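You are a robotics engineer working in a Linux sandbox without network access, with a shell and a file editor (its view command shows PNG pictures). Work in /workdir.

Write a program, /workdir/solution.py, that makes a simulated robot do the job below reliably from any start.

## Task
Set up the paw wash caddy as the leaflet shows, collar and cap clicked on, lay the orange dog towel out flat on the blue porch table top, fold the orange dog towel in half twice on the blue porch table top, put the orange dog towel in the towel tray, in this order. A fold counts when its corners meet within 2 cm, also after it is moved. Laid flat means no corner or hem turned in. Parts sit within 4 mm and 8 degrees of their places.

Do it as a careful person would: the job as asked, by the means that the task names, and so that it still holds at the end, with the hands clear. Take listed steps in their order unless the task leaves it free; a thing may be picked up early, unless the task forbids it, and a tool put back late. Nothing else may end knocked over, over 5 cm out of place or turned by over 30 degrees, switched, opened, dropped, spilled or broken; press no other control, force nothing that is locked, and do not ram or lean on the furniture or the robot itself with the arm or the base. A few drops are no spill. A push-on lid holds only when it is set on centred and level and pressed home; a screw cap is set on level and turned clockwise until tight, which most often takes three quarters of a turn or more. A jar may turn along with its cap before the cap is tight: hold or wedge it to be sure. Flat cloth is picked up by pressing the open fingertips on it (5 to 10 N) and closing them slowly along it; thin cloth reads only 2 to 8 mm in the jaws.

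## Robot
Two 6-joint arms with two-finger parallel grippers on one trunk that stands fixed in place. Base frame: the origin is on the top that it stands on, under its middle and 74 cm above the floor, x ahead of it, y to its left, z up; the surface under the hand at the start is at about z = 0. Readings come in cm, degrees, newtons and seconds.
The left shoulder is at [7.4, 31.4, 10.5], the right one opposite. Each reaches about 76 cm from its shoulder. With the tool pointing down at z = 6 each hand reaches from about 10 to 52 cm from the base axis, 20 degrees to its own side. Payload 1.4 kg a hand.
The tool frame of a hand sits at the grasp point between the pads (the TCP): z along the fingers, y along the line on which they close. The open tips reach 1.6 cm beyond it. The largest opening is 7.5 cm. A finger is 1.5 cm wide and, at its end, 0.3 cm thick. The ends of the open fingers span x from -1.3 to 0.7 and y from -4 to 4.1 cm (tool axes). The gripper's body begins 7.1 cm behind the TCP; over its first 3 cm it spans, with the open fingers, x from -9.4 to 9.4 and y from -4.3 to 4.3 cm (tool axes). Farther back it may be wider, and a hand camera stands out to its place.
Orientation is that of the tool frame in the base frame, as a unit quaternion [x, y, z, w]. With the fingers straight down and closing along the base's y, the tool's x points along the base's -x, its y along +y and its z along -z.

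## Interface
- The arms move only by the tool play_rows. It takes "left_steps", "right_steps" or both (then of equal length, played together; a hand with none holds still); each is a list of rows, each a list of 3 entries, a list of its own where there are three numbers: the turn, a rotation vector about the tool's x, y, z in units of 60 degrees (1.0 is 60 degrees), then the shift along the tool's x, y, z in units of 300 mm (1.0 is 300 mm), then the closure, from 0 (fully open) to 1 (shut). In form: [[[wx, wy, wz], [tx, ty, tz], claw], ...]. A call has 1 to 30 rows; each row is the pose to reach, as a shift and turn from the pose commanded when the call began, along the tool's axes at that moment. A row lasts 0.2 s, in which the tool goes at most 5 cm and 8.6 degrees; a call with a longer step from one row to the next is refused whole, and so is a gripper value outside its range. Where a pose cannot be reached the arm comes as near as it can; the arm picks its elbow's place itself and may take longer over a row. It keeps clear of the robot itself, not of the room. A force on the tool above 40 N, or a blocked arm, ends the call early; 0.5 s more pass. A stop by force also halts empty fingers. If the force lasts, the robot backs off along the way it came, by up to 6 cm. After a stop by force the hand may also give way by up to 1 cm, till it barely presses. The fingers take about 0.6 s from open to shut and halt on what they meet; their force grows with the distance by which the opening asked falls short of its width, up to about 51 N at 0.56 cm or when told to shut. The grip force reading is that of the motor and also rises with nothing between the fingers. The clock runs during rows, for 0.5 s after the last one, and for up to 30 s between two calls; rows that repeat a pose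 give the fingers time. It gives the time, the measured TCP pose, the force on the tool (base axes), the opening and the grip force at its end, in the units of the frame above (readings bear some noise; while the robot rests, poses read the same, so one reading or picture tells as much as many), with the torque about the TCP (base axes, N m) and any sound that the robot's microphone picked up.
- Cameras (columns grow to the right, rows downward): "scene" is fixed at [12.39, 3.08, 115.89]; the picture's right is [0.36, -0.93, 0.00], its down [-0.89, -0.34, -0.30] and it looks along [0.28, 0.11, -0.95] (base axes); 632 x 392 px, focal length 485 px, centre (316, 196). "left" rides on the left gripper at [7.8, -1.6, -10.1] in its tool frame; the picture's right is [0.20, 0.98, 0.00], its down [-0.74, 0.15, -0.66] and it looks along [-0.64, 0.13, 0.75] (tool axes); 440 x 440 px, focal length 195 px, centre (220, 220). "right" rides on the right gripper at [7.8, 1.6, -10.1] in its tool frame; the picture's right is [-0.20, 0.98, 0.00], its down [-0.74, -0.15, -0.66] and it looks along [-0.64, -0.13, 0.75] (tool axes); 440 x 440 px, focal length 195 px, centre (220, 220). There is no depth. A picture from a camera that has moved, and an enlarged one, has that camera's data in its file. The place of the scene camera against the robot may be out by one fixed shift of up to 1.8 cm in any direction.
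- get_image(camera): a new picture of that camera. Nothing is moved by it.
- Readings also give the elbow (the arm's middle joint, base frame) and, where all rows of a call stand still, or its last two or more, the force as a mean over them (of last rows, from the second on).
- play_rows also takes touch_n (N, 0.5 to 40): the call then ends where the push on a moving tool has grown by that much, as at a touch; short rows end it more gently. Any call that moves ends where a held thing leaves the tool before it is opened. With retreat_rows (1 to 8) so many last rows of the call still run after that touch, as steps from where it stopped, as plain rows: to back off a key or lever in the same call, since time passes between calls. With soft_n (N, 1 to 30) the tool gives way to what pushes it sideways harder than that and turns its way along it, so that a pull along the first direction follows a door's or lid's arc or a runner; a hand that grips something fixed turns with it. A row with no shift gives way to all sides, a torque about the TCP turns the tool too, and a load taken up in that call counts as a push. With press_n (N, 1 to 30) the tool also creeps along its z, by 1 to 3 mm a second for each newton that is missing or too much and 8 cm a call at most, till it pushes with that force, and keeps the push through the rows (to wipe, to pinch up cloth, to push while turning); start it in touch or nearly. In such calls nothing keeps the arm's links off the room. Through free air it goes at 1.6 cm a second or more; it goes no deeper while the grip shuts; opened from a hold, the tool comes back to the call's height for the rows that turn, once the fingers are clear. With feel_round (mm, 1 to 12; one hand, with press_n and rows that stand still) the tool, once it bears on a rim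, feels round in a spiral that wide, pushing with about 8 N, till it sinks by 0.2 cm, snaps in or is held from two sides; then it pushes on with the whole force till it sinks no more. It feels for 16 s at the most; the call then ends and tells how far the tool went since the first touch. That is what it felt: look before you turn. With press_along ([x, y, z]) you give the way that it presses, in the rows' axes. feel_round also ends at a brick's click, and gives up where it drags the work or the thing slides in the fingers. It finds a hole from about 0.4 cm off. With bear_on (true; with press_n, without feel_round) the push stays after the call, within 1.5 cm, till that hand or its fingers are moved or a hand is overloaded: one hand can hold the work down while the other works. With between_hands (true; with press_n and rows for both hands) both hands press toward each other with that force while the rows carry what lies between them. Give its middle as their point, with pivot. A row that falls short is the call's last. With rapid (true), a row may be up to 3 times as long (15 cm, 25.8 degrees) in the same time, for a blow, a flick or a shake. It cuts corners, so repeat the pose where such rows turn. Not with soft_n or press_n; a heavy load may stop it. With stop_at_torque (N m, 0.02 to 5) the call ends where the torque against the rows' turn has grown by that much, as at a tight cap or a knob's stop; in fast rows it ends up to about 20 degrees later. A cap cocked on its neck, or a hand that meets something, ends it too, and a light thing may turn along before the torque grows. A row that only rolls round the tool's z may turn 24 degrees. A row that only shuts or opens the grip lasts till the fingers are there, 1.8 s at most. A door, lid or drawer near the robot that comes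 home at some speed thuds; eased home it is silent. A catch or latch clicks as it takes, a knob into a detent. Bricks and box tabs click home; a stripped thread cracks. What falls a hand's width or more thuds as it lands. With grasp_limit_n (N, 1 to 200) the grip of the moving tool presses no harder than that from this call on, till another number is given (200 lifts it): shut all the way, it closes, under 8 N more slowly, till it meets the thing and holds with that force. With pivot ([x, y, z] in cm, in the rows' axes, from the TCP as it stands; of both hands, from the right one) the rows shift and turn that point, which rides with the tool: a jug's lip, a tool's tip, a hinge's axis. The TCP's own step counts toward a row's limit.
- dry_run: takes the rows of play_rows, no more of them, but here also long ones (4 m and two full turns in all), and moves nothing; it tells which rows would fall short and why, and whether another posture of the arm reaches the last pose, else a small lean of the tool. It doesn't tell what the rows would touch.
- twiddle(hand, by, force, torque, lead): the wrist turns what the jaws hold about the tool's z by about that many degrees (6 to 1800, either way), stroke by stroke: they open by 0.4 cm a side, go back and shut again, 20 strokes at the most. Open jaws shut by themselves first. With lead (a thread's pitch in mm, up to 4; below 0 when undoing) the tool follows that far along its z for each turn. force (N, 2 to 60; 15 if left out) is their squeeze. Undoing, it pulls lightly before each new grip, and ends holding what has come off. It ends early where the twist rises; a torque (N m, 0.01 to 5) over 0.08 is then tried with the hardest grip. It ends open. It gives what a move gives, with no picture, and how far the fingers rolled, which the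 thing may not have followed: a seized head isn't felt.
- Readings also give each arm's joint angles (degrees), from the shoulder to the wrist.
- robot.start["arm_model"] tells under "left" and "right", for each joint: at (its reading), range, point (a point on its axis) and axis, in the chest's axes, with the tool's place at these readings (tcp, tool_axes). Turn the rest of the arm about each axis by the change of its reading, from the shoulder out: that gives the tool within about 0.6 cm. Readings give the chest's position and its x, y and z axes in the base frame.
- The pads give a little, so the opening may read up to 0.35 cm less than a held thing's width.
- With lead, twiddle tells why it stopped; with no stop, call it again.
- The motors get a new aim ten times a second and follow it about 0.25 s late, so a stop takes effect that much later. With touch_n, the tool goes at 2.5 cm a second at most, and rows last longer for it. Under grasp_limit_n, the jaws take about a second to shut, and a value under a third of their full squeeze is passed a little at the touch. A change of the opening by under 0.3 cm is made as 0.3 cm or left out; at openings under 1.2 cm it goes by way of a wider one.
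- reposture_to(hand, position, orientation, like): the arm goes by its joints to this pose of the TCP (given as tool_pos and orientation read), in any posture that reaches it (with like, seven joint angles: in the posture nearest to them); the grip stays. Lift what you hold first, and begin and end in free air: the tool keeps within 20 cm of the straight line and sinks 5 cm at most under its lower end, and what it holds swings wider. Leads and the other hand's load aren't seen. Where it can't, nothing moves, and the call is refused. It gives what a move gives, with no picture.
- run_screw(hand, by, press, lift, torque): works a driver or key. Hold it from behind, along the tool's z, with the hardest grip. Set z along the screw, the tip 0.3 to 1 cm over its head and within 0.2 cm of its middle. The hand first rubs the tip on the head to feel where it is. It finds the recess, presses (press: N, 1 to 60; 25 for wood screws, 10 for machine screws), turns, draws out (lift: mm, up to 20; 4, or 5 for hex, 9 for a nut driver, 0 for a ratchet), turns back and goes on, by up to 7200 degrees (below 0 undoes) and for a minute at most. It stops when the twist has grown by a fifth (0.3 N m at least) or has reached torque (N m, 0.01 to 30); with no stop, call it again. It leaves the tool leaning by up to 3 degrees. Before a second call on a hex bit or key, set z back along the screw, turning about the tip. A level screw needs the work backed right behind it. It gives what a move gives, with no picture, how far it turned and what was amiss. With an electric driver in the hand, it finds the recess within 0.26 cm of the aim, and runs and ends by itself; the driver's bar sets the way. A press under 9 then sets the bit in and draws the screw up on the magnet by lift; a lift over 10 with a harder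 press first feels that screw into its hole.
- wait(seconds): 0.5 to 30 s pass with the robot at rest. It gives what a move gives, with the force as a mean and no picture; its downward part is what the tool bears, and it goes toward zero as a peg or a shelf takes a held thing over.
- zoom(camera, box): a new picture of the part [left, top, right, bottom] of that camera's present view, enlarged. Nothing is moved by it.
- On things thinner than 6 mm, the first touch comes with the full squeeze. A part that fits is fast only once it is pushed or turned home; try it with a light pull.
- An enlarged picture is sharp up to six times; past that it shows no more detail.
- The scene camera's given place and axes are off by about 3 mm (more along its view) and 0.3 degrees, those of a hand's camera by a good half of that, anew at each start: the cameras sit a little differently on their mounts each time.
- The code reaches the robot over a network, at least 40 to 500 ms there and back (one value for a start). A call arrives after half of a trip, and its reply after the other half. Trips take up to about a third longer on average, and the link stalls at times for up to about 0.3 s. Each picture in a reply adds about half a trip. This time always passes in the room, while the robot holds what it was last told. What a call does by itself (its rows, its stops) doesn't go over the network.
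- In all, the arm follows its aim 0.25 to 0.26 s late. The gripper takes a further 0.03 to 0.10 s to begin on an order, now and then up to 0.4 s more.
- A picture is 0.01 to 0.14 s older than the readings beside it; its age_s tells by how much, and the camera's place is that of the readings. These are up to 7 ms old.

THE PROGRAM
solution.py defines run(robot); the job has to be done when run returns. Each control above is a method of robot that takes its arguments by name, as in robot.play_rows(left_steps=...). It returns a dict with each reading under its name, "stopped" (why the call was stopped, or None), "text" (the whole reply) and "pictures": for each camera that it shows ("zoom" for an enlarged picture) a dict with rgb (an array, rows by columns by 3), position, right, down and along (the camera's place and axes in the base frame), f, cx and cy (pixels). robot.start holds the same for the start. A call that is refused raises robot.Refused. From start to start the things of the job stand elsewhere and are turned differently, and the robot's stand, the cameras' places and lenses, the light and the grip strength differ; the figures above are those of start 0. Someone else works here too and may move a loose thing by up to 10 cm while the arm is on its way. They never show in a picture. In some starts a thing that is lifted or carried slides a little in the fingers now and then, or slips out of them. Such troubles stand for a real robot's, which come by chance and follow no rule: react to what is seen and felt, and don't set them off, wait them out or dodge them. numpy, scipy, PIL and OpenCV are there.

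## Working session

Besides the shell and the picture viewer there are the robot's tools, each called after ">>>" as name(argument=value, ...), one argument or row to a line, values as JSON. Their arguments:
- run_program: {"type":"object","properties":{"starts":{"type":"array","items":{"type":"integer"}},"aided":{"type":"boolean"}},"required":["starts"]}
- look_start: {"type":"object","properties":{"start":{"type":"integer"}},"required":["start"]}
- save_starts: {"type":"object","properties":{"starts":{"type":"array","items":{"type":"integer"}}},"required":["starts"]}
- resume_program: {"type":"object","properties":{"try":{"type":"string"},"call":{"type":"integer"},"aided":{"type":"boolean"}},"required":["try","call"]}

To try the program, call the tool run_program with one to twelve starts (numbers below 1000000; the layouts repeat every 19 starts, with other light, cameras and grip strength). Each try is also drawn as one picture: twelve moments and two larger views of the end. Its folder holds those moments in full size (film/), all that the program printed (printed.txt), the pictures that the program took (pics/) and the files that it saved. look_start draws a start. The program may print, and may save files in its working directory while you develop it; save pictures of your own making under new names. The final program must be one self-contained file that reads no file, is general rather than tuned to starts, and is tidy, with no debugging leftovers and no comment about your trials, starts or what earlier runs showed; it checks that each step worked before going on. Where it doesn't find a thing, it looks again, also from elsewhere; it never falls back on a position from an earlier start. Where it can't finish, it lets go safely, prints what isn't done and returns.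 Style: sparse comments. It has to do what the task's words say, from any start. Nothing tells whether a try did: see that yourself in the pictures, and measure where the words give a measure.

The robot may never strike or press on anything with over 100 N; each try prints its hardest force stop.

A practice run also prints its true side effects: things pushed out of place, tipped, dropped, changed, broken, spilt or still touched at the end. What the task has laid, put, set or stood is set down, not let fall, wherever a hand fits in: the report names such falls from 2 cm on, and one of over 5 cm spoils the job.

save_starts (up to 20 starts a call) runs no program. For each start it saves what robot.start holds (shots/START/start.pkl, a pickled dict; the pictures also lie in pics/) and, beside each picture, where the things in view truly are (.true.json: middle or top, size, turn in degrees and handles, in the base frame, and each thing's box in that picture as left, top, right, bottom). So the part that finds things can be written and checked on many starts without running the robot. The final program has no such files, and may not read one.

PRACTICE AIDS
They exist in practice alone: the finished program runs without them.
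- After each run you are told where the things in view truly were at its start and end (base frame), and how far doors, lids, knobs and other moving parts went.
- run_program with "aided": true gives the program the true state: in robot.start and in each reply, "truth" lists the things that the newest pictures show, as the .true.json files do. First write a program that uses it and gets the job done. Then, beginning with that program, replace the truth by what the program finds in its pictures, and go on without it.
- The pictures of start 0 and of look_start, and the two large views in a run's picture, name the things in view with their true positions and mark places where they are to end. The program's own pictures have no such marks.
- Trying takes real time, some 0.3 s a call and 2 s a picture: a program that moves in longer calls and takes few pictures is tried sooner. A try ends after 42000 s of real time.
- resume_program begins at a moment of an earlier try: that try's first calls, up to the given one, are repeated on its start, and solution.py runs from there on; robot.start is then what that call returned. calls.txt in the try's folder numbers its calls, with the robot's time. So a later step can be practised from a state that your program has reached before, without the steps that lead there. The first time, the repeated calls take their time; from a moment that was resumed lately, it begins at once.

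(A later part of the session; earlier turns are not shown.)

```bash
cd /workdir && cat src/a_geom.py src/b_arm.py
```

```text
"""Sets up the paw wash caddy, then spreads and folds the dog towel and puts it in its tray."""
import copy
import itertools

import cv2
import numpy as np
from scipy import ndimage
from scipy.optimize import least_squares
from scipy.spatial.transform import Rotation

UP = np.array([0.0, 0.0, 1.0])


class Failed(Exception):
    pass


def vec(*v):
    return np.array(v, float)


def unit(v):
    return v / (np.linalg.norm(v, axis=-1, keepdims=True) + 1e-12)


def turn(w):
    """Rotation matrix of a rotation vector (radians)."""
    return cv2.Rodrigues(np.asarray(w, float))[0]


def turn_of(R):
    return Rotation.from_matrix(R).as_rotvec()


def frame(p, R):
    T = np.eye(4)
    T[:3, :3], T[:3, 3] = R, p
    return T


def upright(p):
    return frame(p, np.eye(3))


def twist(x):
    return frame(x[:3], turn(x[3:6]))


def inv(T):
    return frame(-T[:3, :3].T @ T[:3, 3], T[:3, :3].T)


def apply(T, X):
    return np.asarray(X, float) @ T[:3, :3].T + T[:3, 3]


def shifted(T, d):
    return frame(T[:3, 3] + d, T[:3, :3])


def blend(A, B, t):
    R = turn(t * turn_of(B[:3, :3] @ A[:3, :3].T)) @ A[:3, :3]
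    return frame(A[:3, 3] + t * (B[:3, 3] - A[:3, 3]), R)


def gap(A, B):
    """Distance (cm) and angle (degrees) between two poses."""
    return np.linalg.norm(A[:3, 3] - B[:3, 3]), np.degrees(np.linalg.norm(turn_of(A[:3, :3].T @ B[:3, :3])))


def heading(v):
    return np.degrees(np.arctan2(v[1], v[0]))


def toward(deg):
    return vec(np.cos(np.radians(deg)), np.sin(np.radians(deg)), 0)


def wrap(deg, period=360):
    return (deg + period / 2) % period - period / 2


def hand_pose(p, yaw, pitch, roll=0.0):
    """Fingers down, leaning by pitch toward the heading yaw, then rolled about themselves."""
    y, t, r = np.radians([yaw, pitch, roll])
    return frame(p, turn([0, 0, y]) @ turn([0, -t, 0]) @ np.diag([-1.0, 1, -1]) @ turn([0, 0, r]))


class View:
    """A picture with its camera; T maps camera axes (right, down, along) to the room."""

    def __init__(self, rgb, T, f, c):
        self.rgb, self.T, self.f, self.c = rgb, T, f, np.asarray(c, float)

    @classmethod
    def of(cls, pic):
        R = Rotation.from_matrix(np.array([pic['right'], pic['down'], pic['along']], float).T).as_matrix()
        return cls(np.asarray(pic['rgb']), frame(pic['position'], R), pic['f'], (pic['cx'] - 0.5, pic['cy'] - 0.5))

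    def at(self, T):
        return View(self.rgb, T, self.f, self.c)

    @property
    def eye(self):
        return self.T[:3, 3]

    def project(self, X):
        d = (np.asarray(X, float) - self.eye) @ self.T[:3, :3]
        return self.c + self.f * d[..., :2] / np.maximum(d[..., 2:], 0.1)

    def ray(self, uv):
        d = (np.asarray(uv, float) - self.c) / self.f
        return np.concatenate([d, np.ones_like(d[..., :1])], -1) @ self.T[:3, :3].T

    def on_plane(self, uv, z):
        d = self.ray(uv)
        return self.eye + d * ((z - self.eye[2]) / np.minimum(d[..., 2:], -1e-3))

    def inside(self, uv, margin=1.0):
        h, w = self.rgb.shape[:2]
        return ((uv[..., 0] > margin) & (uv[..., 0] < w - 1 - margin)
                & (uv[..., 1] > margin) & (uv[..., 1] < h - 1 - margin))


def sample(img, uv):
    """Bilinear look-up of img at an array of (column, row) points."""
    flat = np.asarray(uv, np.float32).reshape(-1, 2)
    n = len(flat)
    grid = np.zeros((n // 1000 + 1, 1000, 2), np.float32)
    grid.reshape(-1, 2)[:n] = np.clip(flat, -1e4, 1e4)
    out = cv2.remap(img, grid, None, cv2.INTER_LINEAR, borderMode=cv2.BORDER_REPLICATE)
    return out.reshape((-1,) + img.shape[2:])[:n].reshape(np.shape(uv)[:-1] + img.shape[2:])
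JOINTS = [0, 1, 3, 4, 5, 6]
DRAG = vec(0.18, 1.0, 0.7, 0.7, 0.5, 0.45)
STIFFNESS = np.radians([80, 80, 80, 10, 10, 10])
RUN_UP = vec(0.5, 0.9, 0.9, 1.0, 0.9, 1.0)
OPEN = 7.5
DEG6 = vec(1, 1, 1, *np.radians([1, 1, 1]))


class Arm:
    """Kinematics and state of one arm. `errors` holds base shift, joint offsets and camera shift."""

    def __init__(self, side, start):
        self.side = side
        self.out = 1 if side == 'left' else -1
        m = start['arm_model'][side]
        chest = np.array(start['chest position'], float)
        self.zero = np.array(m['at'], float)[JOINTS]
        self.range = np.array(m['range'], float)[JOINTS]
        self.points = np.array(m['point'], float)[JOINTS] + chest
        self.axes = unit(np.array(m['axis'], float)[JOINTS])
        self.tool = frame(m['tcp'] + chest, Rotation.from_matrix(np.array(m['tool_axes']).T).as_matrix())
        self.base = self.points[0] * [1, 1, 0]
        self.errors = np.zeros(18)
        self.claw = 0.0
        self.lag = np.array([-DRAG, DRAG])
        self.update(start)
        self.aim = self.q.copy()
        self.synced = False
        self.mount = inv(self.read) @ View.of(start['pictures'][side]).T

    def update(self, reply):
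        s = self.side
        self.read = frame(reply[s + '_tool_pos'], Rotation.from_quat(reply[s + '_orientation']).as_matrix())
        rounded = np.array(reply[s + '_joint angles'], float)[JOINTS]
        exact = self.solve(self.read, rounded)
        self.q = rounded if exact is None else (rounded + exact) / 2
        self.force = np.array(reply[s + '_contact_force'], float)
        self.opening = reply[s + '_opening']

    def chain(self, q):
        R, t, points, axes = np.eye(3), np.zeros(3), [], []
        for point, axis, a in zip(self.points, self.axes, np.radians(q - self.zero)):
            points.append(R @ point + t)
            axes.append(R @ axis)
            Q = turn(axis * a)
            R, t = R @ Q, R @ (point - Q @ point) + t
        return frame(t, R) @ self.tool, np.array(points), np.array(axes)

    def solve(self, T, q):
        q = np.array(q, float)
        for _ in range(20):
            now, points, axes = self.chain(q)
            e = np.r_[T[:3, 3] - now[:3, 3], 20 * turn_of(T[:3, :3] @ now[:3, :3].T)]
            if np.abs(e).max() < 2e-3:
                return q
            J = np.vstack([np.cross(axes, now[:3, 3] - points).T, 20 * axes.T])
            step = np.linalg.solve(J.T @ J + 0.05 * np.eye(6), J.T @ e)
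            q += np.degrees(step * min(1, 0.5 / np.abs(step).max()))
        return None

    def stand(self, errors):
        return frame(self.base, np.eye(3)) @ twist(errors[:6] * DEG6) @ frame(-self.base, np.eye(3))

    def pose(self, q=None, errors=None):
        """Where the tool truly is at these readings."""
        errors = self.errors if errors is None else errors
        return self.stand(errors) @ self.chain((self.q if q is None else q) + errors[6:12])[0]

    def lens(self, errors=None):
        return self.mount @ twist((self.errors if errors is None else errors)[12:] * DEG6)

    def camera(self, q=None, errors=None):
        return self.pose(q, errors) @ self.lens(errors)

    def ik(self, T, near=None, margin=3.5):
        """Readings at which the tool truly has this pose, or None."""
        if near is None:
            bearing = heading(T[:3, 3] - self.base)
            near = vec(self.axes[0, 2] * bearing, 30, 85, 45, 90, 0)
            for roll in (0, 70, -70):
                q = self.ik(T, near + [0, 0, 0, 0, 0, roll], margin)
                if q is not None:
                    return q
            return None
        q = self.solve(inv(self.stand(self.errors)) @ T, near + self.errors[6:12])
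        if q is None:
            return None
        q -= self.errors[6:12]
        return q if (q > self.range[:, 0] + margin).all() and (q < self.range[:, 1] - margin).all() else None

    def trail(self, way):
        """How far each joint stays behind its aim when it moves this way (1 or -1)."""
        return np.where(way > 0, self.lag[1], self.lag[0])

    def learn(self, way):
        """Takes the present lag as that of the joints that have just come this way (0: unknown)."""
        lag = np.clip(self.aim - self.q, -2.5 * DRAG - 0.3, 2.5 * DRAG + 0.3)
        change = np.where(way == 0, 0, lag - self.trail(way))
        self.lag = self.lag + change * np.where([way < 0, way > 0], 1.0, 0.5)
        middle = self.lag.mean(0)
        half = np.clip((self.lag[1] - self.lag[0]) / 2, 0.6 * DRAG, 1.6 * DRAG)
        middle = np.where(way == 0, middle, lag - way * half)
        self.lag = np.array([middle - half, middle + half])

    def jacobian(self, q, point):
        """Shift (cm) and turn (degrees) of a point of the room that rides with the tool, per degree."""
        _, points, axes = self.chain(q + self.errors[6:12])
        stand = self.stand(self.errors)
        axes = axes @ stand[:3, :3].T
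        return np.vstack([np.radians(1) * np.cross(axes, point - apply(stand, points)).T, axes.T])

    def strain(self, q, point, force):
        """How far the aim has to lie beyond q for the tool to exert this force at that point."""
        return self.jacobian(q, point)[:3].T @ force / np.radians(100) / STIFFNESS

    def bearing(self, p):
        return heading(p - self.base)

    def links(self, q=None):
        """Balls (centres, radii) that wrap the arm up to the wrist."""
        P = apply(self.stand(self.errors), self.chain((self.q if q is None else q) + self.errors[6:12])[1])
        P[0, 2] = 0
        balls = [(a + t * (b - a), r) for a, b, r in zip(P[:-1], P[1:], (5, 5, 6, 4.5, 4.5))
                 for t in np.linspace(0, 1, int(np.linalg.norm(b - a) / 3) + 2)]
        return np.array([c for c, _ in balls]), np.array([r for _, r in balls], float)


def hand_shape(opening):
    """Balls (centres in tool axes, radii) that wrap the fingers and the gripper's body."""
    balls = []
    for z in np.arange(1.2, -6.1, -0.8):
        thick = np.interp(-z, [-1.6, 5.5], [0.2, 1.15])
        heel = np.interp(-z, [-1.6, 2.5, 4, 5.2], [-1.1, -5, -6.5, -9.4])
        for x in np.linspace(0.5 - thick, heel + thick, int((0.5 - heel) / 1.2) + 2):
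            balls += [(x, s * (opening / 2 + thick), z, thick + 0.15) for s in (1, -1)]
    balls += [(x, y, -7.4, 1.4) for x in np.linspace(-8.2, -0.6, 5) for y in np.linspace(-4, 4, 5)]
    balls += [(-4.4, 0, z, 3.3) for z in (-10, -13, -16)]
    balls = np.array(balls)
    return balls[:, :3], balls[:, 3]


def hand_balls(arm, opening):
    centres, radii = hand_shape(opening)
    eye = arm.mount[:3, 3] - 1.1 * arm.mount[:3, 2]
    rod = [eye + t * (vec(-2, 0, -12) - eye) for t in (0, 0.25, 0.45, 0.65, 0.85)]
    return np.vstack([centres, rod]), np.r_[radii, 1.9, 1, 1, 1, 1]


class Body:
    """Both arms, moved through rows that are worked out in joint angles."""

    def __init__(self, robot):
        self.robot = robot
        self.left, self.right = Arm('left', robot.start), Arm('right', robot.start)
        self.arms = (self.left, self.right)
        self.heard = ''

    def call(self, name, **args):
        try:
            reply = getattr(self.robot, name)(**args)
        except self.robot.Refused as why:
            raise Failed(f'{name} was refused: {why}')
        for arm in self.arms:
            if arm.side + '_tool_pos' in reply:
                arm.update(reply)
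        self.heard += str(reply.get('heard', ''))
        dbg_call(self, name, args, reply)  #DBG
        return reply

    def sync(self, arm):
        """After a stop the commanded pose is unknown: command one outright."""
        T = arm.chain(np.clip(arm.aim, arm.range[:, 0] + 2, arm.range[:, 1] - 2))[0]
        self.call('reposture_to', hand=arm.side, position=T[:3, 3].tolist(),
                  orientation=Rotation.from_matrix(T[:3, :3]).as_quat().tolist(),
                  like=np.insert(arm.q, 2, 0).tolist())
        arm.aim, arm.synced = arm.solve(T, arm.aim), True

    def play(self, paths, claws=None, **options):
        """paths: {arm: joint angles, one set a row}. Returns the last reply; ends at a stop."""
        n = max(len(p) for p in paths.values())
        claws = {arm: np.atleast_1d((claws or {}).get(arm, arm.claw)) for arm in paths}
        for first in range(0, n, 30):
            args = dict(options)
            for arm, path in paths.items():
                part, shut = ([rows[min(k, len(rows) - 1)] for k in range(first, min(n, first + 30))]
                              for rows in (path, claws[arm]))
                back = inv(arm.chain(arm.aim)[0])
                steps = [back @ arm.chain(q)[0] for q in part]
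                args[arm.side + '_steps'] = [[(np.degrees(turn_of(D[:3, :3])) / 60).tolist(),
                                              (D[:3, 3] / 30).tolist(), float(c)] for D, c in zip(steps, shut)]
                arm.aim, arm.claw = np.array(part[-1]), shut[-1]
            reply = self.call('play_rows', **args)
            short = any('out of reach' in key for key in reply)
            if reply['stopped'] or short or 'press_n' in options:
                for arm in paths:
                    arm.aim, arm.synced = arm.q.copy(), False
                reply['stopped'] = reply['stopped'] or (short and 'out of reach') or None
                break
        return reply

    @staticmethod
    def split(arm, stops, speed):
        """Rows through these joint angles, at most `speed` cm each."""
        rows, last = [], arm.aim
        for q in stops:
            far, angle = gap(arm.chain(last)[0], arm.chain(q)[0])
            swing = np.abs(q - last).max()
            n = int(max(far / speed, angle / min(6.0, 3 * speed), swing / min(5.0, 3 * speed))) + 1
            rows += [last + (q - last) * k / n for k in range(1, n + 1)]
            last = q
        return rows

    @staticmethod
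    def line(arm, poses, step=2.0, begin=None):
        """Joint angles along straight lines through true poses."""
        q = arm.q if begin is None else begin
        last, out = arm.pose(q), []
        for T in poses:
            far, angle = gap(last, T)
            n = int(max(far / step, angle / 6)) + 1
            for k in range(1, n + 1):
                q = arm.ik(blend(last, T, k / n), q, margin=2.5 if k == n else 0.5)
                if q is None:
                    raise Failed(f'the {arm.side} hand cannot reach {np.round(T[:3, 3])}')
                out.append(q)
            last = T
        return out

    @staticmethod
    def lead(arm, path):
        """Adds to a path what each joint needs to overcome its friction."""
        out, last, ahead = [], arm.q, np.clip(arm.aim - arm.q, *arm.lag)
        for q in path:
            ahead = np.clip(ahead + 12 * DRAG * (q - last), *arm.lag)
            out.append(np.clip(q + ahead, arm.range[:, 0] + 1.2, arm.range[:, 1] - 1.2))
            last = q
        return out

    def follow(self, arm, path, speed=3.0, claw=None, **options):
        rows = self.split(arm, self.lead(arm, path), speed)
        return self.play({arm: rows}, None if claw is None else {arm: claw}, **options)

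    def move(self, arm, *poses, speed=3.0, claw=None, **options):
        return self.follow(arm, self.line(arm, poses, 0.8 * speed), speed, claw, **options)

    def arrive(self, arm, T, away):
        """Backs off toward `away` and comes to T in one run of every joint, so that their lag repeats."""
        back, goal = self.line(arm, [shifted(T, away), T], 99)[-2:]
        way = np.where(goal >= back, 1, -1)
        back = goal - way * np.maximum(np.abs(goal - back), RUN_UP)
        aims = [back + arm.trail(np.where(way * (back - arm.q) < 0, -way, way)), back + arm.trail(way), goal + arm.trail(way)]
        rows = self.split(arm, aims[:1], 1.5) + aims[:1] + [aims[1] + t * (aims[2] - aims[1]) for t in (0.25, 0.5, 0.75, 1, 1, 1)]
        reply = self.play({arm: rows})
        if not reply['stopped']:
            arm.learn(way)
        return reply

    def grip(self, arm, width, rows=3, **options):
        return self.play({arm: [arm.aim] * rows}, {arm: float(np.clip(1 - width / OPEN, 0, 1))}, **options)
```

```bash
cd /workdir && cat src/g_towel.py src/m_job.py src/p_cloth.py
```

```text
LONG, SHORT, LAYER = 41.4, 27.3, 0.6


def square_to(v):
    """The level direction a quarter turn to the left of v."""
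    return np.cross(UP, v)


class Sheet:
    """The towel's outline from above, pieced together from views."""
    CELL = 0.15

    def __init__(self, xs, ys):
        self.X = np.stack(np.meshgrid(np.arange(*xs, self.CELL), np.arange(*ys, self.CELL), 0.0), -1)[:, :, 0]
        self.known = np.zeros(self.X.shape[:2], bool)
        self.red = self.known.copy()

    def add(self, e, layers=1):
        """Fills in what this view shows of the cells that are still unknown."""
        uv = np.array([e.view.project(self.X + z * UP) for z in (0.1, LAYER * layers - 0.1)])
        new = (sample(e.free, uv).min(0) > 0.99) & ((self.X - e.view.eye) @ e.view.T[:3, 2] > 2) & ~self.known
        self.red[new] = (sample(e.maps['red'], uv).min(0) > 0.5)[new]
        self.known |= new
        mask = cv2.morphologyEx(self.red.astype(np.uint8), cv2.MORPH_CLOSE, np.ones((5, 5)))
        contours = cv2.findContours(mask, cv2.RETR_EXTERNAL, cv2.CHAIN_APPROX_NONE)[0]
        rim = max(contours, key=cv2.contourArea, default=np.zeros((1, 1, 2), np.int32))
        mask = cv2.drawContours(0 * mask, [rim], -1, 1, -1)
        self.area = mask.sum() * self.CELL ** 2
        self.middle = self.X[mask > 0].mean(0)
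        self.depth = cv2.distanceTransform(mask, cv2.DIST_L2, 5) * self.CELL
        cells = rim[::-1, 0, 1], rim[::-1, 0, 0]
        self.rim = self.X[cells]
        self.sure = ndimage.binary_erosion(self.known, iterations=3)[cells]
        return self

    def depth_at(self, P):
        return sample(self.depth, (P - self.X[0, 0])[..., :2] / self.CELL)

    def along_rim(self, ahead):
        s = np.r_[0, np.cumsum(np.linalg.norm(self.rim - np.roll(self.rim, -1, 0), axis=1))]
        return np.stack([np.interp(s[:-1] + ahead, s[:-1], c, period=s[-1] + 1e-6) for c in self.rim.T], 1)

    def tips(self):
        """The outline's outward corners: (point, angle, whether its sides are in plain view)."""
        a, b = (unit(self.along_rim(s) - self.rim) for s in (3.0, -3.0))
        angle = np.degrees(np.arctan2(np.cross(a, b)[:, 2], (a * b).sum(1))) % 360
        sharpest = angle == ndimage.minimum_filter1d(angle, 35, mode='wrap')
        plain = ndimage.minimum_filter1d(self.sure, 15, mode='wrap')
        found = []
        for k in np.flatnonzero(sharpest & (angle < 140)):
            if all(np.linalg.norm(self.rim[k] - p) > 2 for p, _, _ in found):
                found.append((self.rim[k], angle[k], plain[k]))
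        return found

    def hem(self, start, way, near, far, slack):
        """Fits a straight piece of the outline near the line from `start` along `way`: a point and a direction."""
        P = self.rim[self.sure] - start
        s, off = P @ way, P @ square_to(way)
        tangent = unit(self.along_rim(0.6) - self.along_rim(-0.6))[self.sure]
        on = (s > near) & (s < far) & (np.abs(off) < slack) & (np.abs(tangent @ way) > 0.85)
        if on.sum() * self.CELL < 1.0:
            return None
        s, off = s[on], off[on]
        line = vec(np.median(off), 0)
        for spread in (0.5, 0.25, 0.15):
            w = 1 / (1 + ((off - line[0] - line[1] * s) / spread) ** 2)
            A = np.c_[np.ones(len(s)), s]
            line = np.linalg.solve(A.T @ (A * w[:, None]) + np.diag([0, 8.0]), A.T @ (w * off))
        return start + line[0] * square_to(way), unit(way + line[1] * square_to(way))

    def corner(self, guess, a, b, slack=1.8, reach=6.0):
        """Where the two hems meet that run from about `guess` along a and b, or None."""
        for slack in (slack, 0.7):
            hems = [self.hem(guess, way, 0.6, reach, slack) for way in (a, b)]
            if hems[0] is None or hems[1] is None:
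                return None
            (p, a), (q, b) = hems
            guess = p + a * np.cross(q - p, b)[2] / np.cross(a, b)[2]
        return guess

    def box(self):
        """The least rectangle round the outline: its corners (near left, far left, far right, near right)."""
        P = cv2.boxPoints(cv2.minAreaRect(self.rim[:, :2].astype(np.float32)))
        P = np.c_[P, np.zeros(4)][np.argsort(-np.arctan2(*(P - P.mean(0)).T[::-1]))]
        ahead = [unit(P[(k + 1) % 4] - P[k])[0] for k in range(4)]
        return np.roll(P, -np.argmax(ahead), 0)

    def corners(self):
        """The box's corners, each set where its own two hems meet, or None if one of them is missing."""
        P = self.box()
        C = [self.corner(P[k], unit(P[k - 1] - P[k]), unit(P[k - 3] - P[k]), 2.5) for k in range(4)]
        return None if any(c is None for c in C) else np.array(C)

    def is_flat(self):
        """Tells if the outline is that of the whole towel, with no corner or hem turned in."""
        C = self.corners()
        if C is None:
            return False
        lengths = np.sort(np.linalg.norm(C - np.roll(C, 1, 0), axis=1)) - [SHORT, SHORT, LONG, LONG]
        blunt = np.linalg.norm(self.rim - C[:, None], axis=2).min(1).max()
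        dent = np.max(np.min([(self.rim - C[k]) @ square_to(unit(C[k - 1] - C[k])) for k in range(4)], 0))
        dbg('flat?', C[:, :2].round(1).tolist(), lengths, round(blunt, 2), round(dent, 2), round(self.area / LONG / SHORT, 3))  #DBG
        return lengths.min() > -1.7 and lengths.max() < 2 and blunt < 0.8 and dent < 1.5 and self.area > 0.96 * LONG * SHORT

    def is_folded(self, long, short):
        """Tells if the outline is a rectangle of about this size, its long sides from left to right."""
        C = self.corners()
        if C is None:
            return False
        more = np.linalg.norm(C - np.roll(C, 1, 0), axis=1) - [long, short, long, short]
        dbg('folded?', C[:, :2].round(1).tolist(), more, round(self.area / long / short, 3))  #DBG
        return more.min() > -2.5 and (more < [2.2, 1.6, 2.2, 1.6]).all() and self.area > 0.88 * long * short

    def pairs(self):
        """Pairs of corners to lift the towel by, rated: far apart is good, the ends of a long hem are best."""
        tips, out = self.tips(), []
        for (p, a, plain), (q, b, clear) in itertools.combinations(tips, 2):
            far = np.linalg.norm(p - q)
            likely = np.interp([a, b], [20, 40, 70, 80, 102, 112, 135], [0.4, 0.7, 0.75, 1, 1, 0.6, 0.1]) * np.where([plain, clear], 1, 0.6)
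            edge = self.depth_at(p + np.linspace(0.1, 0.9, 20)[:, None] * (q - p))
            hem = np.interp(far - LONG, [-6, -1.2, 0.8, 2.5], [0, 1, 1, 0]) * likely.prod() * (0.6 + 0.4 * (edge < 1.2).mean())
            if far > 14:
                out.append((far / 10 + likely.mean() + 3 * hem, p, q))
        return out

    def pinch_spot(self, tip, way, span):
        """The point nearest to a corner for one fingertip such that the other, `span` along `way`, is on cloth too."""
        P = tip + grid((-7, 7), (-7, 7), 0.25)
        P = P[(self.depth_at(P + span * way) > 0.9) & (self.depth_at(P) > 1.5) & (self.depth_at(P + span / 2 * way) > 1.3)]
        return P[np.linalg.norm(P + span / 2 * way - tip, axis=1).argmin()] if len(P) else None
class Worker(Body):
    """Looking and getting about among the things on the table."""

    def __init__(self, robot):
        super().__init__(robot)
        self.cameras = {name: View.of(pic) for name, pic in robot.start['pictures'].items()}
        self.survey = Survey(self, self.cameras['scene'].T)
        self.posts = {'unknown': PARTS_BLANKET, 'towel': (42, -10, 24, 7.5), 'mast': (0, 0, 6, 150)}
        self.tables = {}
        self.load = {arm: NOTHING for arm in self.arms}
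        self.filled = []
        self.marks = {'caddy': Caddy(self.filled), 'tray': Tray()}
        self.index = {}

    def place(self, name):
        return flat_pose(self.survey.places[self.index[name]])

    @property
    def caddy(self):
        return self.place('caddy')

    def look(self, arm=None, at=None, pad=0.0):
        """A picture of a hand's camera or the scene camera, enlarged on the points `at` if given."""
        name = 'scene' if arm is None else arm.side
        T = self.survey.scene() if arm is None else arm.camera()
        whole = self.cameras[name].at(T)
        if at is not None:
            at = np.atleast_2d(at)
            uv = whole.project(at)
            size = np.array(whole.rgb.shape[1::-1])
            rim = 3 + pad * whole.f / np.linalg.norm(at - whole.eye, axis=1).min()
            lo, hi = np.clip(uv.min(0) - rim, 0, size), np.clip(uv.max(0) + rim, 0, size)
            half = size * np.clip(((hi - lo) / size).max(), 1 / 6, 1) / 2
            if half[0] < 0.45 * size[0]:
                mid = np.clip((lo + hi) / 2, half, size - half)
                box = np.rint(np.r_[mid - half, mid + half]).astype(int).tolist()
                return View.of(self.call('zoom', camera=name, box=box)['pictures']['zoom']).at(T)
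        return View.of(self.call('get_image', camera=name)['pictures'][name]).at(T)

    def hand(self, arm, q=None, opening=None, loaded=True):
        centres, radii = hand_balls(arm, arm.opening if opening is None else opening)
        if loaded:
            centres, radii = join((centres, radii), self.load[arm])
        return apply(arm.pose(q), centres), radii

    def robot_balls(self):
        return join(*[part for arm in self.arms for part in (self.hand(arm), arm.links())])

    def blockers(self):
        return self.robot_balls()

    def evidence(self, arm=None, at=None, pad=0.0):
        name = 'scene' if arm is None else arm.side
        balls = join(*[b for a in self.arms for b in (self.hand(a, loaded=a is not arm), a.links())])
        if name not in self.tables:
            self.tables[name] = table_tone(self.look(arm), balls)
        return Evidence(self.look(arm, at, pad), self.tables[name], balls)

    def clear(self, arm, path, opening=None, ignore=()):
        """The least distance of the hand and its load from the things about and from its own shoulder."""
        centres, radii = join(hand_balls(arm, arm.opening if opening is None else opening), self.load[arm])
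        posts = np.vstack([post for name, post in self.posts.items() if name not in ignore]
                          + [(*a.base[:2], 6.5, 15) for a in self.arms])
        least = 20.0
        for q in path:
            c = apply(arm.pose(q), centres)
            near = posts[np.hypot(*(posts[:, :2] - c[:, :2].mean(0)).T) < posts[:, 2] + 22]
            if len(near):
                out = np.hypot(c[:, None, 0] - near[:, 0], c[:, None, 1] - near[:, 1]) - near[:, 2]
                up = c[:, None, 2] - near[:, 3]
                d = np.hypot(np.maximum(out, 0), np.maximum(up, 0)) + np.minimum(np.maximum(out, up), 0)
                least = min(least, (d.min(1) - radii).min())
        return least

    def upward(self, arm, q, height):
        """Joint angles over the same spot at this height, leaning out as far as that needs."""
        T = arm.pose(q)
        axis = np.cross(toward(arm.bearing(T[:3, 3])), UP)
        for lean in range(0, 70, 4):
            high = arm.ik(frame([T[0, 3], T[1, 3], max(height, T[2, 3])], turn(axis * np.radians(lean)) @ T[:3, :3]), q)
            if high is not None:
                return high
        return q

    def travel(self, arm, goal, claw=None, speed=4.0, ignore=()):
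        """Goes to these joint angles, over the things on the table."""
        if not arm.synced:
            self.sync(arm)
        need = min(2.0, self.clear(arm, [arm.q], None, ignore) - 0.2, self.clear(arm, [goal], None, ignore) - 0.2)
        floor = min(3.0, *[self.hand(arm, q)[0][:, 2].min() - 0.3 for q in (arm.q, goal)])
        best = (-99, None)
        for height in (None, 12, 15, 18, 21, 24, 28):
            stops = [goal] if height is None else [self.upward(arm, arm.q, height), self.upward(arm, goal, height), goal]
            path = self.split(arm, stops, 2.5)
            low = min(self.hand(arm, q)[0][:, 2].min() for q in path)
            room = min(self.clear(arm, path, None, ignore), need + low - floor)
            best = max(best, (room, stops), key=lambda b: b[0])
            if room >= need:
                break
        dbg('travel', arm.side, arm.pose(goal)[:3, 3], 'height', height, 'room', round(best[0], 1), round(need, 1))  #DBG
        stops = best[1]
        stops[-1] = self.lead(arm, stops)[-1]
        reply = self.play({arm: self.split(arm, stops, speed)}, None if claw is None else {arm: claw})
        if reply['stopped']:
            raise Failed(f"the {arm.side} hand was stopped on its way: {reply['stopped']}")

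    def park(self, arms, region):
        """Folds the arms back to where they hide the least of these points from the scene camera."""
        view = self.cameras['scene'].at(self.survey.scene())
        for arm in arms:
            options = []
            for swing in (0, 25, 50, 75, 100):
                for radius in (17, 24):
                    q = arm.ik(hand_pose(arm.base + radius * toward(arm.out * swing) + 22 * UP, arm.out * swing, 32))
                    if q is not None:
                        hides = hidden(view, region, join(self.hand(arm, q), arm.links(q))).mean()
                        options.append((hides + 1e-4 * np.abs(q - arm.q).max(), q))
            self.travel(arm, min(options, key=lambda o: o[0])[1])

    def viewpoint(self, arm, spot, targets, yaw, pitch, roll=0, share=0.9):
        """Joint angles near the given hand pose from which the camera sees the targets past the fingers."""
        whole = self.cameras[arm.side]
        tries = sorted((abs(a) + 1.5 * abs(b), a, b) for a in range(-60, 61, 10) for b in range(-24, 41, 8))
        for _, a, b in tries:
            T = hand_pose(spot, yaw + a, pitch + b, roll)
            view = whole.at(T @ arm.lens())
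            seen = view.inside(view.project(targets), 25) & ((targets - view.eye) @ view.T[:3, 2] > 3)
            if seen.mean() < share:
                continue
            q = arm.ik(T, margin=5)
            if q is not None and self.clear(arm, [q]) > 2.5 and (seen & ~hidden(view, targets, self.hand(arm, q))).mean() >= share:
                return q
        return None

    def outline(self, name):
        half = self.marks[name].half
        return apply(self.place(name), sides(half, 0.5, CADDY_TOP)[0][::3])

    def sight_mark(self, name, arm, reach=0.0, turns=(0,)):
        """Fits a landmark in a new picture and adds it to the survey. Tells if it showed."""
        mark, C, here = self.marks[name], self.place(name), self.survey.places[self.index[name]]
        view = self.look(arm, self.outline(name), reach + 1)
        if reach:
            C = flat_pose(search_mark(view, mark, here, reach, here[2] + np.array(turns), mark.half[0] / 30)[0])
        C, H, matched = fit_mark(view, mark, C, self.blockers())
        D = inv(self.place(name)) @ C  #DBG
        dbg('sight', name, arm and arm.side, D[:3, 3], np.degrees(turn_of(D[:3, :3])), round(matched, 2))  #DBG
        dbg_part('mark', view, [(mark, C)])  #DBG
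        if matched < 0.6:
            return False
        self.survey.add(self.index[name], arm, None if arm is None else arm.q, view, C, H)
        self.survey.solve()
        return True

    def find_mark(self, name, arm, around):
        """Finds a landmark with the scene camera, moving this arm aside if need be."""
        for attempt in range(3):
            place, score = search_mark(self.look(), self.marks[name], around, 40, np.arange(-180, 180, 5), 0.5)
            dbg('find', name, place, round(score, 2))  #DBG
            self.index[name] = len(self.survey.places)
            self.survey.places.append(place)
            if score > 0.45 and self.sight_mark(name, None, 1.5, (-3, 0, 3)):
                return
            self.survey.places.pop()
            swing = arm.out * (100 - 40 * attempt)
            self.travel(arm, arm.ik(hand_pose(arm.base + 22 * toward(swing) + 22 * UP, swing, 32)))
        raise Failed(f'the {name} was not found')

    def moved(self, name):
        """Tells if the scene camera shows a landmark in a new place, and notes that place."""
        old, mark = self.index[name], self.marks[name]
        here, view = self.survey.places[old], self.look(None, self.outline(name), 12)
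        matched = fit_mark(view, mark, self.place(name), self.blockers())[2]
        dbg('moved?', name, round(matched, 2))  #DBG
        if matched > 0.55:
            return False
        if name == 'caddy' and len(self.filled) > 3:
            mark = Caddy(HOLES)
        place, score = search_mark(view, mark, here, 12, here[2] + np.arange(-36, 37, 4), mark.half[0] / 20)
        dbg('moved?', name, place - here, round(score, 2))  #DBG
        if score < 0.4 or np.abs((place - here) / [1.0, 1.0, 5]).max() < 1:
            return False
        self.index[name] = len(self.survey.places)
        self.survey.places.append(place)
        if self.sight_mark(name, None, 0.5):
            return True
        self.index[name] = old
        self.survey.places.pop()
        return False

    def calibrate(self, arm, name, spots, share=0.9, least=4):
        """Looks at a landmark from many postures. spots: bearing, radius, height, pitch and roll of the hand."""
        sightings = self.survey.sightings
        for attempt in range(3):
            first = len(sightings)
            for bearing, radius, height, pitch, roll in spots:
                bearing += (0, 5, -5)[attempt]
                spot = arm.base + radius * toward(bearing) + height * UP
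                targets = self.outline(name)
                yaw = bearing + 0.5 * wrap(heading(targets.mean(0) - spot + 12 * toward(bearing)) - bearing)
                q = self.viewpoint(arm, spot, targets, yaw, pitch, roll, share)
                if q is not None:
                    self.travel(arm, q)
                    known = sum(s[0] is arm for s in sightings)
                    self.sight_mark(name, arm, 7 if known < 2 else 3, np.arange(-8, 9, 2) if known < 3 else (0,))
            self.park([arm], self.outline(name))
            last = len(sightings)
            if self.moved(name):
                del sightings[first:last]
                self.survey.solve(3)
            elif sum(s[0] is arm for s in sightings) >= least:
                self.survey.solve(3)
                return
        raise Failed(f'the {arm.side} hand camera did not see the {name} often enough')

    def ready_left(self):
        for arm in self.arms:
            arm.aim = self.upward(arm, arm.q, arm.read[2, 3] + 1.5)
            self.sync(arm)
        self.park(self.arms, PARTS_AREA)
        self.find_mark('caddy', self.left, (45, 20))
        self.calibrate(self.left, 'caddy', LEFT_SPOTS, least=6)

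    def ready_right(self):
        self.park(self.arms, grid((22, 58), (-48, 20), 6, 2.0))
        self.find_mark('tray', self.right, (45, -25))
        self.fence_tray()
        self.calibrate(self.right, 'tray', RIGHT_SPOTS, 0.65)
        self.calibrate(self.right, 'caddy', FAR_SPOTS, 0.7)

    def fence_tray(self):
        ground = apply(self.place('tray'), grid((-12, 12), (-8, 8), 2))
        self.posts['tray'] = np.c_[ground[:, :2], [(2.3, CADDY_TOP)] * len(ground)]


PARTS_BLANKET = [(45, 15, 26, 10.5), (45, 50, 26, 10.5)]
PARTS_AREA = grid((22, 58), (0, 62), 6, 2.0)
LEFT_SPOTS = [(0, 36, 18, 22, 0), (8, 40, 20, 28, 25), (-10, 43, 16, 22, -30), (-35, 36, 16, 12, 0),
              (-45, 25, 16, 8, -35), (0, 21, 17, 10, 30), (5, 28, 24, 35, -20), (45, 24, 16, 8, 0),
              (35, 34, 17, 15, 35), (20, 42, 17, 22, -15), (-20, 42, 20, 30, 10)]
RIGHT_SPOTS = [(0, 22, 19, 12, -20), (0, 32, 22, 22, 15), (5, 42, 22, 30, -10), (-20, 42, 18, 25, 30),
               (-35, 27, 17, 8, 0), (22, 46, 17, 28, -25), (35, 36, 16, 12, 0), (45, 25, 16, 8, 30),
               (20, 30, 27, 35, -30), (25, 38, 12, 10, 20)]
FAR_SPOTS = [(55, 48, 18, 30, 0), (45, 53, 16, 35, -25), (60, 38, 17, 15, 25)]
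TIP = vec(-0.3, 0, 1.6)
SPAN = 4.0
TOWEL_AREA = grid((20, 56), (-26, 22), 6, 2.0)


def tip_pose(p, R):
    """The hand's pose, turned by R, that has the lowest corners of its fingertips about p."""
    return frame(p - R @ (TIP + [np.clip(-6 * R[2, 0], -0.8, 0.8), 0, 0]), R)


def about(axis, deg):
    return turn(unit(axis) * np.radians(deg))


class Draper(Fitter):
    """Moves that handle cloth."""

    def tip(self, arm):
        T = arm.pose()
        return T[:3, 3] - tip_pose(np.zeros(3), T[:3, :3])[:3, 3]

    def leaning(self, arm, p, R, near=None):
        """The pose with the tips at p that leans out from the turn R no more than its reach needs."""
        axis = np.cross(toward(arm.bearing(p)), UP)
        for lean in range(0, 100, 2):
            T = tip_pose(p, about(axis, lean) @ R)
            if arm.ik(T, near, margin=6) is not None:
                return T
        raise Failed(f'the {arm.side} hand cannot reach {np.round(p)}')

    def stances(self, arm, p, across, tilt, slack=20):
        """Turns of the hand for a pinch at p whose jaws close along `across`, best first: (rating, R)."""
        out = []
        for off in range(-slack, slack + 1, 10):
            for yaw in heading(across) + off + vec(90, -90):
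                for pitch in (0, 8, -8, 16, -16, 24, 32, 38) if abs(wrap(yaw - arm.bearing(p))) < 115 else ():
                    R = about(np.cross(UP, toward(heading(across) + off)), tilt) @ hand_pose(p, yaw, pitch)[:3, :3]
                    q = arm.ik(tip_pose(p * [1, 1, 0], R), margin=8)
                    high = None if q is None else arm.ik(tip_pose(vec(p[0], p[1], 4), R), q, margin=4)
                    if high is not None:
                        room = self.clear(arm, [q], 4.0, ['towel'])
                        out.append((min(room, 1.5) - 3 * max(0, 0.5 - room) - 0.02 * abs(off) - 0.008 * abs(pitch)
                                    - 0.002 * abs(q[5]), R))
        return sorted(out, key=lambda o: -o[0])

    @staticmethod
    def finger_pose(grasp, z, opening):
        """grasp: (point, turn, way). One fingertip is over that point; the other lies that way, not under the top."""
        p, R, way = grasp
        jaw = R[:, 1] * np.sign(R[:, 1] @ way) * opening
        return tip_pose(vec(p[0], p[1], max(z, -jaw[2])) + jaw / 2, R)

    def hover(self, grasps, span, z):
        for arm, (p, R, way) in grasps.items():
            self.travel(arm, arm.ik(self.leaning(arm, vec(p[0], p[1], 9) + way * span / 2, R)), 1 - span / OPEN)
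        self.carry({arm: [self.finger_pose(grasp, z, span)] for arm, grasp in grasps.items()}, 2.0)

    def press_on(self, poses, force):
        self.glide({arm: [T] for arm, T in poses.items()}, 0.7)
        push = {arm: arm.strain(arm.q, self.tip(arm), -force * UP) for arm in poses}
        self.play({arm: [arm.aim + t * push[arm] for t in (0.3, 0.6, 1)] for arm in poses})

    def pinch(self, grasps, span=SPAN, force=5.0, top=0.3):
        """Presses one fingertip of each hand on the cloth and sweeps the other up to it. Gives the points pressed."""
        self.press_on({arm: self.finger_pose(grasp, top - 0.1, span) for arm, grasp in grasps.items()}, force)
        pressed = {arm: self.tip(arm) - R[:, 1] * np.sign(R[:, 1] @ way) * span / 2 for arm, (_, R, way) in grasps.items()}
        dbg('pressed', *[np.r_[pressed[a] - grasps[a][0], a.force[2]] for a in grasps])  #DBG
        widths, sweep = np.linspace(span, 0, 5)[1:], {}
        for arm, grasp in grasps.items():
            q = [arm.ik(self.finger_pose(grasp, top, max(w, 0.5)), arm.q, 0) for w in [span, *widths]]
            sweep[arm] = [arm.aim + q[k] - q[0] for k in (1, 2, 3, 4, 4, 4, 4)]
        self.play(sweep, {arm: 1 - widths / OPEN for arm in grasps})
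        dbg('shut', *[np.r_[self.tip(a) - grasps[a][0], a.opening, _STATE['reply'][a.side + '_gripper_force']] for a in grasps])  #DBG
        self.play({arm: [arm.q + t * (arm.aim - arm.q) for t in (0.5, 0, 0)] for arm in grasps}, {arm: 1 for arm in grasps})
        dbg('grip', *[a.opening for a in grasps])  #DBG
        if not all(self.has_cloth(arm) for arm in grasps):
            self.let_go({arm: grasp[2] for arm, grasp in grasps.items()}, span)
            raise Failed('the fingers missed the towel')
        return pressed

    def snap(self, name, arms):  #DBG
        for arm in arms:  #DBG
            dbg_img(name + '_' + arm.side, self.look(arm, self.tip(arm), 4.5).rgb)  #DBG

    @staticmethod
    def has_cloth(arm):
        return arm.claw > 0.95 and arm.opening > 0.1

    def carry(self, routes, speed=2.5):
        """Moves the hands through their lists of poses, also on after a layer has slid out of a pinch."""
        first = next(iter(routes))
        holding = [arm for arm in routes if self.has_cloth(arm)]
        for attempt in range(3):
            P = np.array([T[:3, 3] for T in [first.pose()] + routes[first]])
            stopped = self.glide(routes, speed)['stopped']
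            if not all(self.has_cloth(arm) for arm in holding):
                raise Failed('the towel slipped out of the fingers')
            if not stopped:
                return
            if 'left the tool' not in stopped:
                break
            far = np.linalg.norm(P - first.pose()[:3, 3], axis=1)
            leg = np.argmin(far[:-1] + far[1:] - np.linalg.norm(np.diff(P, axis=0), axis=1))
            routes = {arm: poses[leg:] for arm, poses in routes.items()}
        raise Failed(f'a hand was stopped: {stopped}')

    def glide(self, routes, speed, openings=None):
        """Moves the hands together through their lists of poses. openings: of the jaws, row by row."""
        for arm in routes:
            if not arm.synced:
                self.sync(arm)
        paths, last = {arm: [] for arm in routes}, {arm: arm.q for arm in routes}
        for goals in zip(*routes.values()):
            legs = {arm: (arm.pose(last[arm]), T) for arm, T in zip(routes, goals)}
            n = int(max(max(far / speed, angle / 5) for far, angle in (gap(*leg) for leg in legs.values()))) + 1
            for arm, leg in legs.items():
                for t in np.arange(1, n + 1) / n:
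                    last[arm] = self.line(arm, [blend(*leg, t)], 99, last[arm])[-1]
                    paths[arm].append(last[arm])
        aims = {arm: [arm.aim] + self.lead(arm, path) for arm, path in paths.items()}
        rows = {arm: [] for arm in routes}
        for k in range(1, len(aims[arm])):
            n = int(max(max(far / 4.8, angle / 8) for far, angle in
                        (gap(arm.chain(q[k - 1])[0], arm.chain(q[k])[0]) for arm, q in aims.items()))) + 1
            for arm, q in aims.items():
                rows[arm] += [q[k - 1] + (q[k] - q[k - 1]) * t / n for t in range(1, n + 1)]
        if openings is None:
            return self.play(rows)
        return self.play({arm: r + r[-1:] * (len(openings) - len(r)) for arm, r in rows.items()},
                         {arm: 1 - openings / OPEN for arm in rows})

    def lead_through(self, routes, turns, speed=2.5):
        """routes: {arm: points for the tips}; turns: {arm: how the hand is turned, if it can be}."""
        self.carry({arm: [self.leaning(arm, p, turns[arm]) for p in points] for arm, points in routes.items()}, speed)

    def let_go(self, ways, span=SPAN):
        """Opens each hand by moving only the finger that lies its way from the other, and lifts it."""
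        aside = {arm: [self.leaning(arm, self.tip(arm) + way * span / 2, arm.pose()[:3, :3])] for arm, way in ways.items()}
        self.glide(aside, span / 7.9, span * vec(0, 0.3, 0.55, 0.8, 1))
        self.lead_through({arm: [self.tip(arm) + z * UP for z in (3, 9)] for arm in ways},
                          {arm: arm.pose()[:3, :3] for arm in ways}, 2.0)

    def cloth_view(self, arm=None, at=None, pad=0.0):
        """Evidence in which whatever may hide the towel counts as unknown."""
        e = self.evidence(arm, at, pad)
        for name in self.marks if arm is None else ():
            top = self.outline(name)
            cv2.fillConvexPoly(e.free, cv2.convexHull(e.view.project(np.vstack([top, top * [1, 1, 0]])).astype(np.int32)), 0)
        e.free = np.maximum(e.free, cv2.dilate(e.maps['red'], np.ones((3, 3))) > 0.9)
        e.free[[0, -1]], e.free[:, [0, -1]] = 0, 0
        for name in self.filled:
            e.explain(PARTS[name], self.places[name])
        return e

    def look_down_on(self, arm, p):
        over = p + 15 * UP - 3 * toward(arm.bearing(p))
        self.travel(arm, arm.ik(self.leaning(arm, over, hand_pose(p, arm.bearing(p), 0)[:3, :3])))

    def see_towel(self, layers=1, area=TOWEL_AREA):
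        """The towel's outline, from the scene camera and, where that can't see it, from the hands."""
        self.park(self.arms, area)
        e = self.cloth_view(None, area, 3)
        sheet = Sheet((10, 66), (-56, 56)).add(e, layers)
        if not sheet.sure.all() or sheet.area < 100:
            sheet.add(self.cloth_view(), layers)
        for arm in self.arms:
            doubt = sheet.rim[~sheet.sure & (arm.out * sheet.rim[:, 1] > 0)]
            if len(doubt) > 10 or sheet.area < 100:
                self.look_down_on(arm, doubt.mean(0) if sheet.area > 100 else vec(34, 22 * arm.out, 0))
                sheet.add(self.cloth_view(arm), layers)
                self.park([arm], area)
        dbg_sheet(self, sheet, e)  #DBG
        if sheet.area < 100:
            raise Failed('the towel was not found')
        return sheet
```

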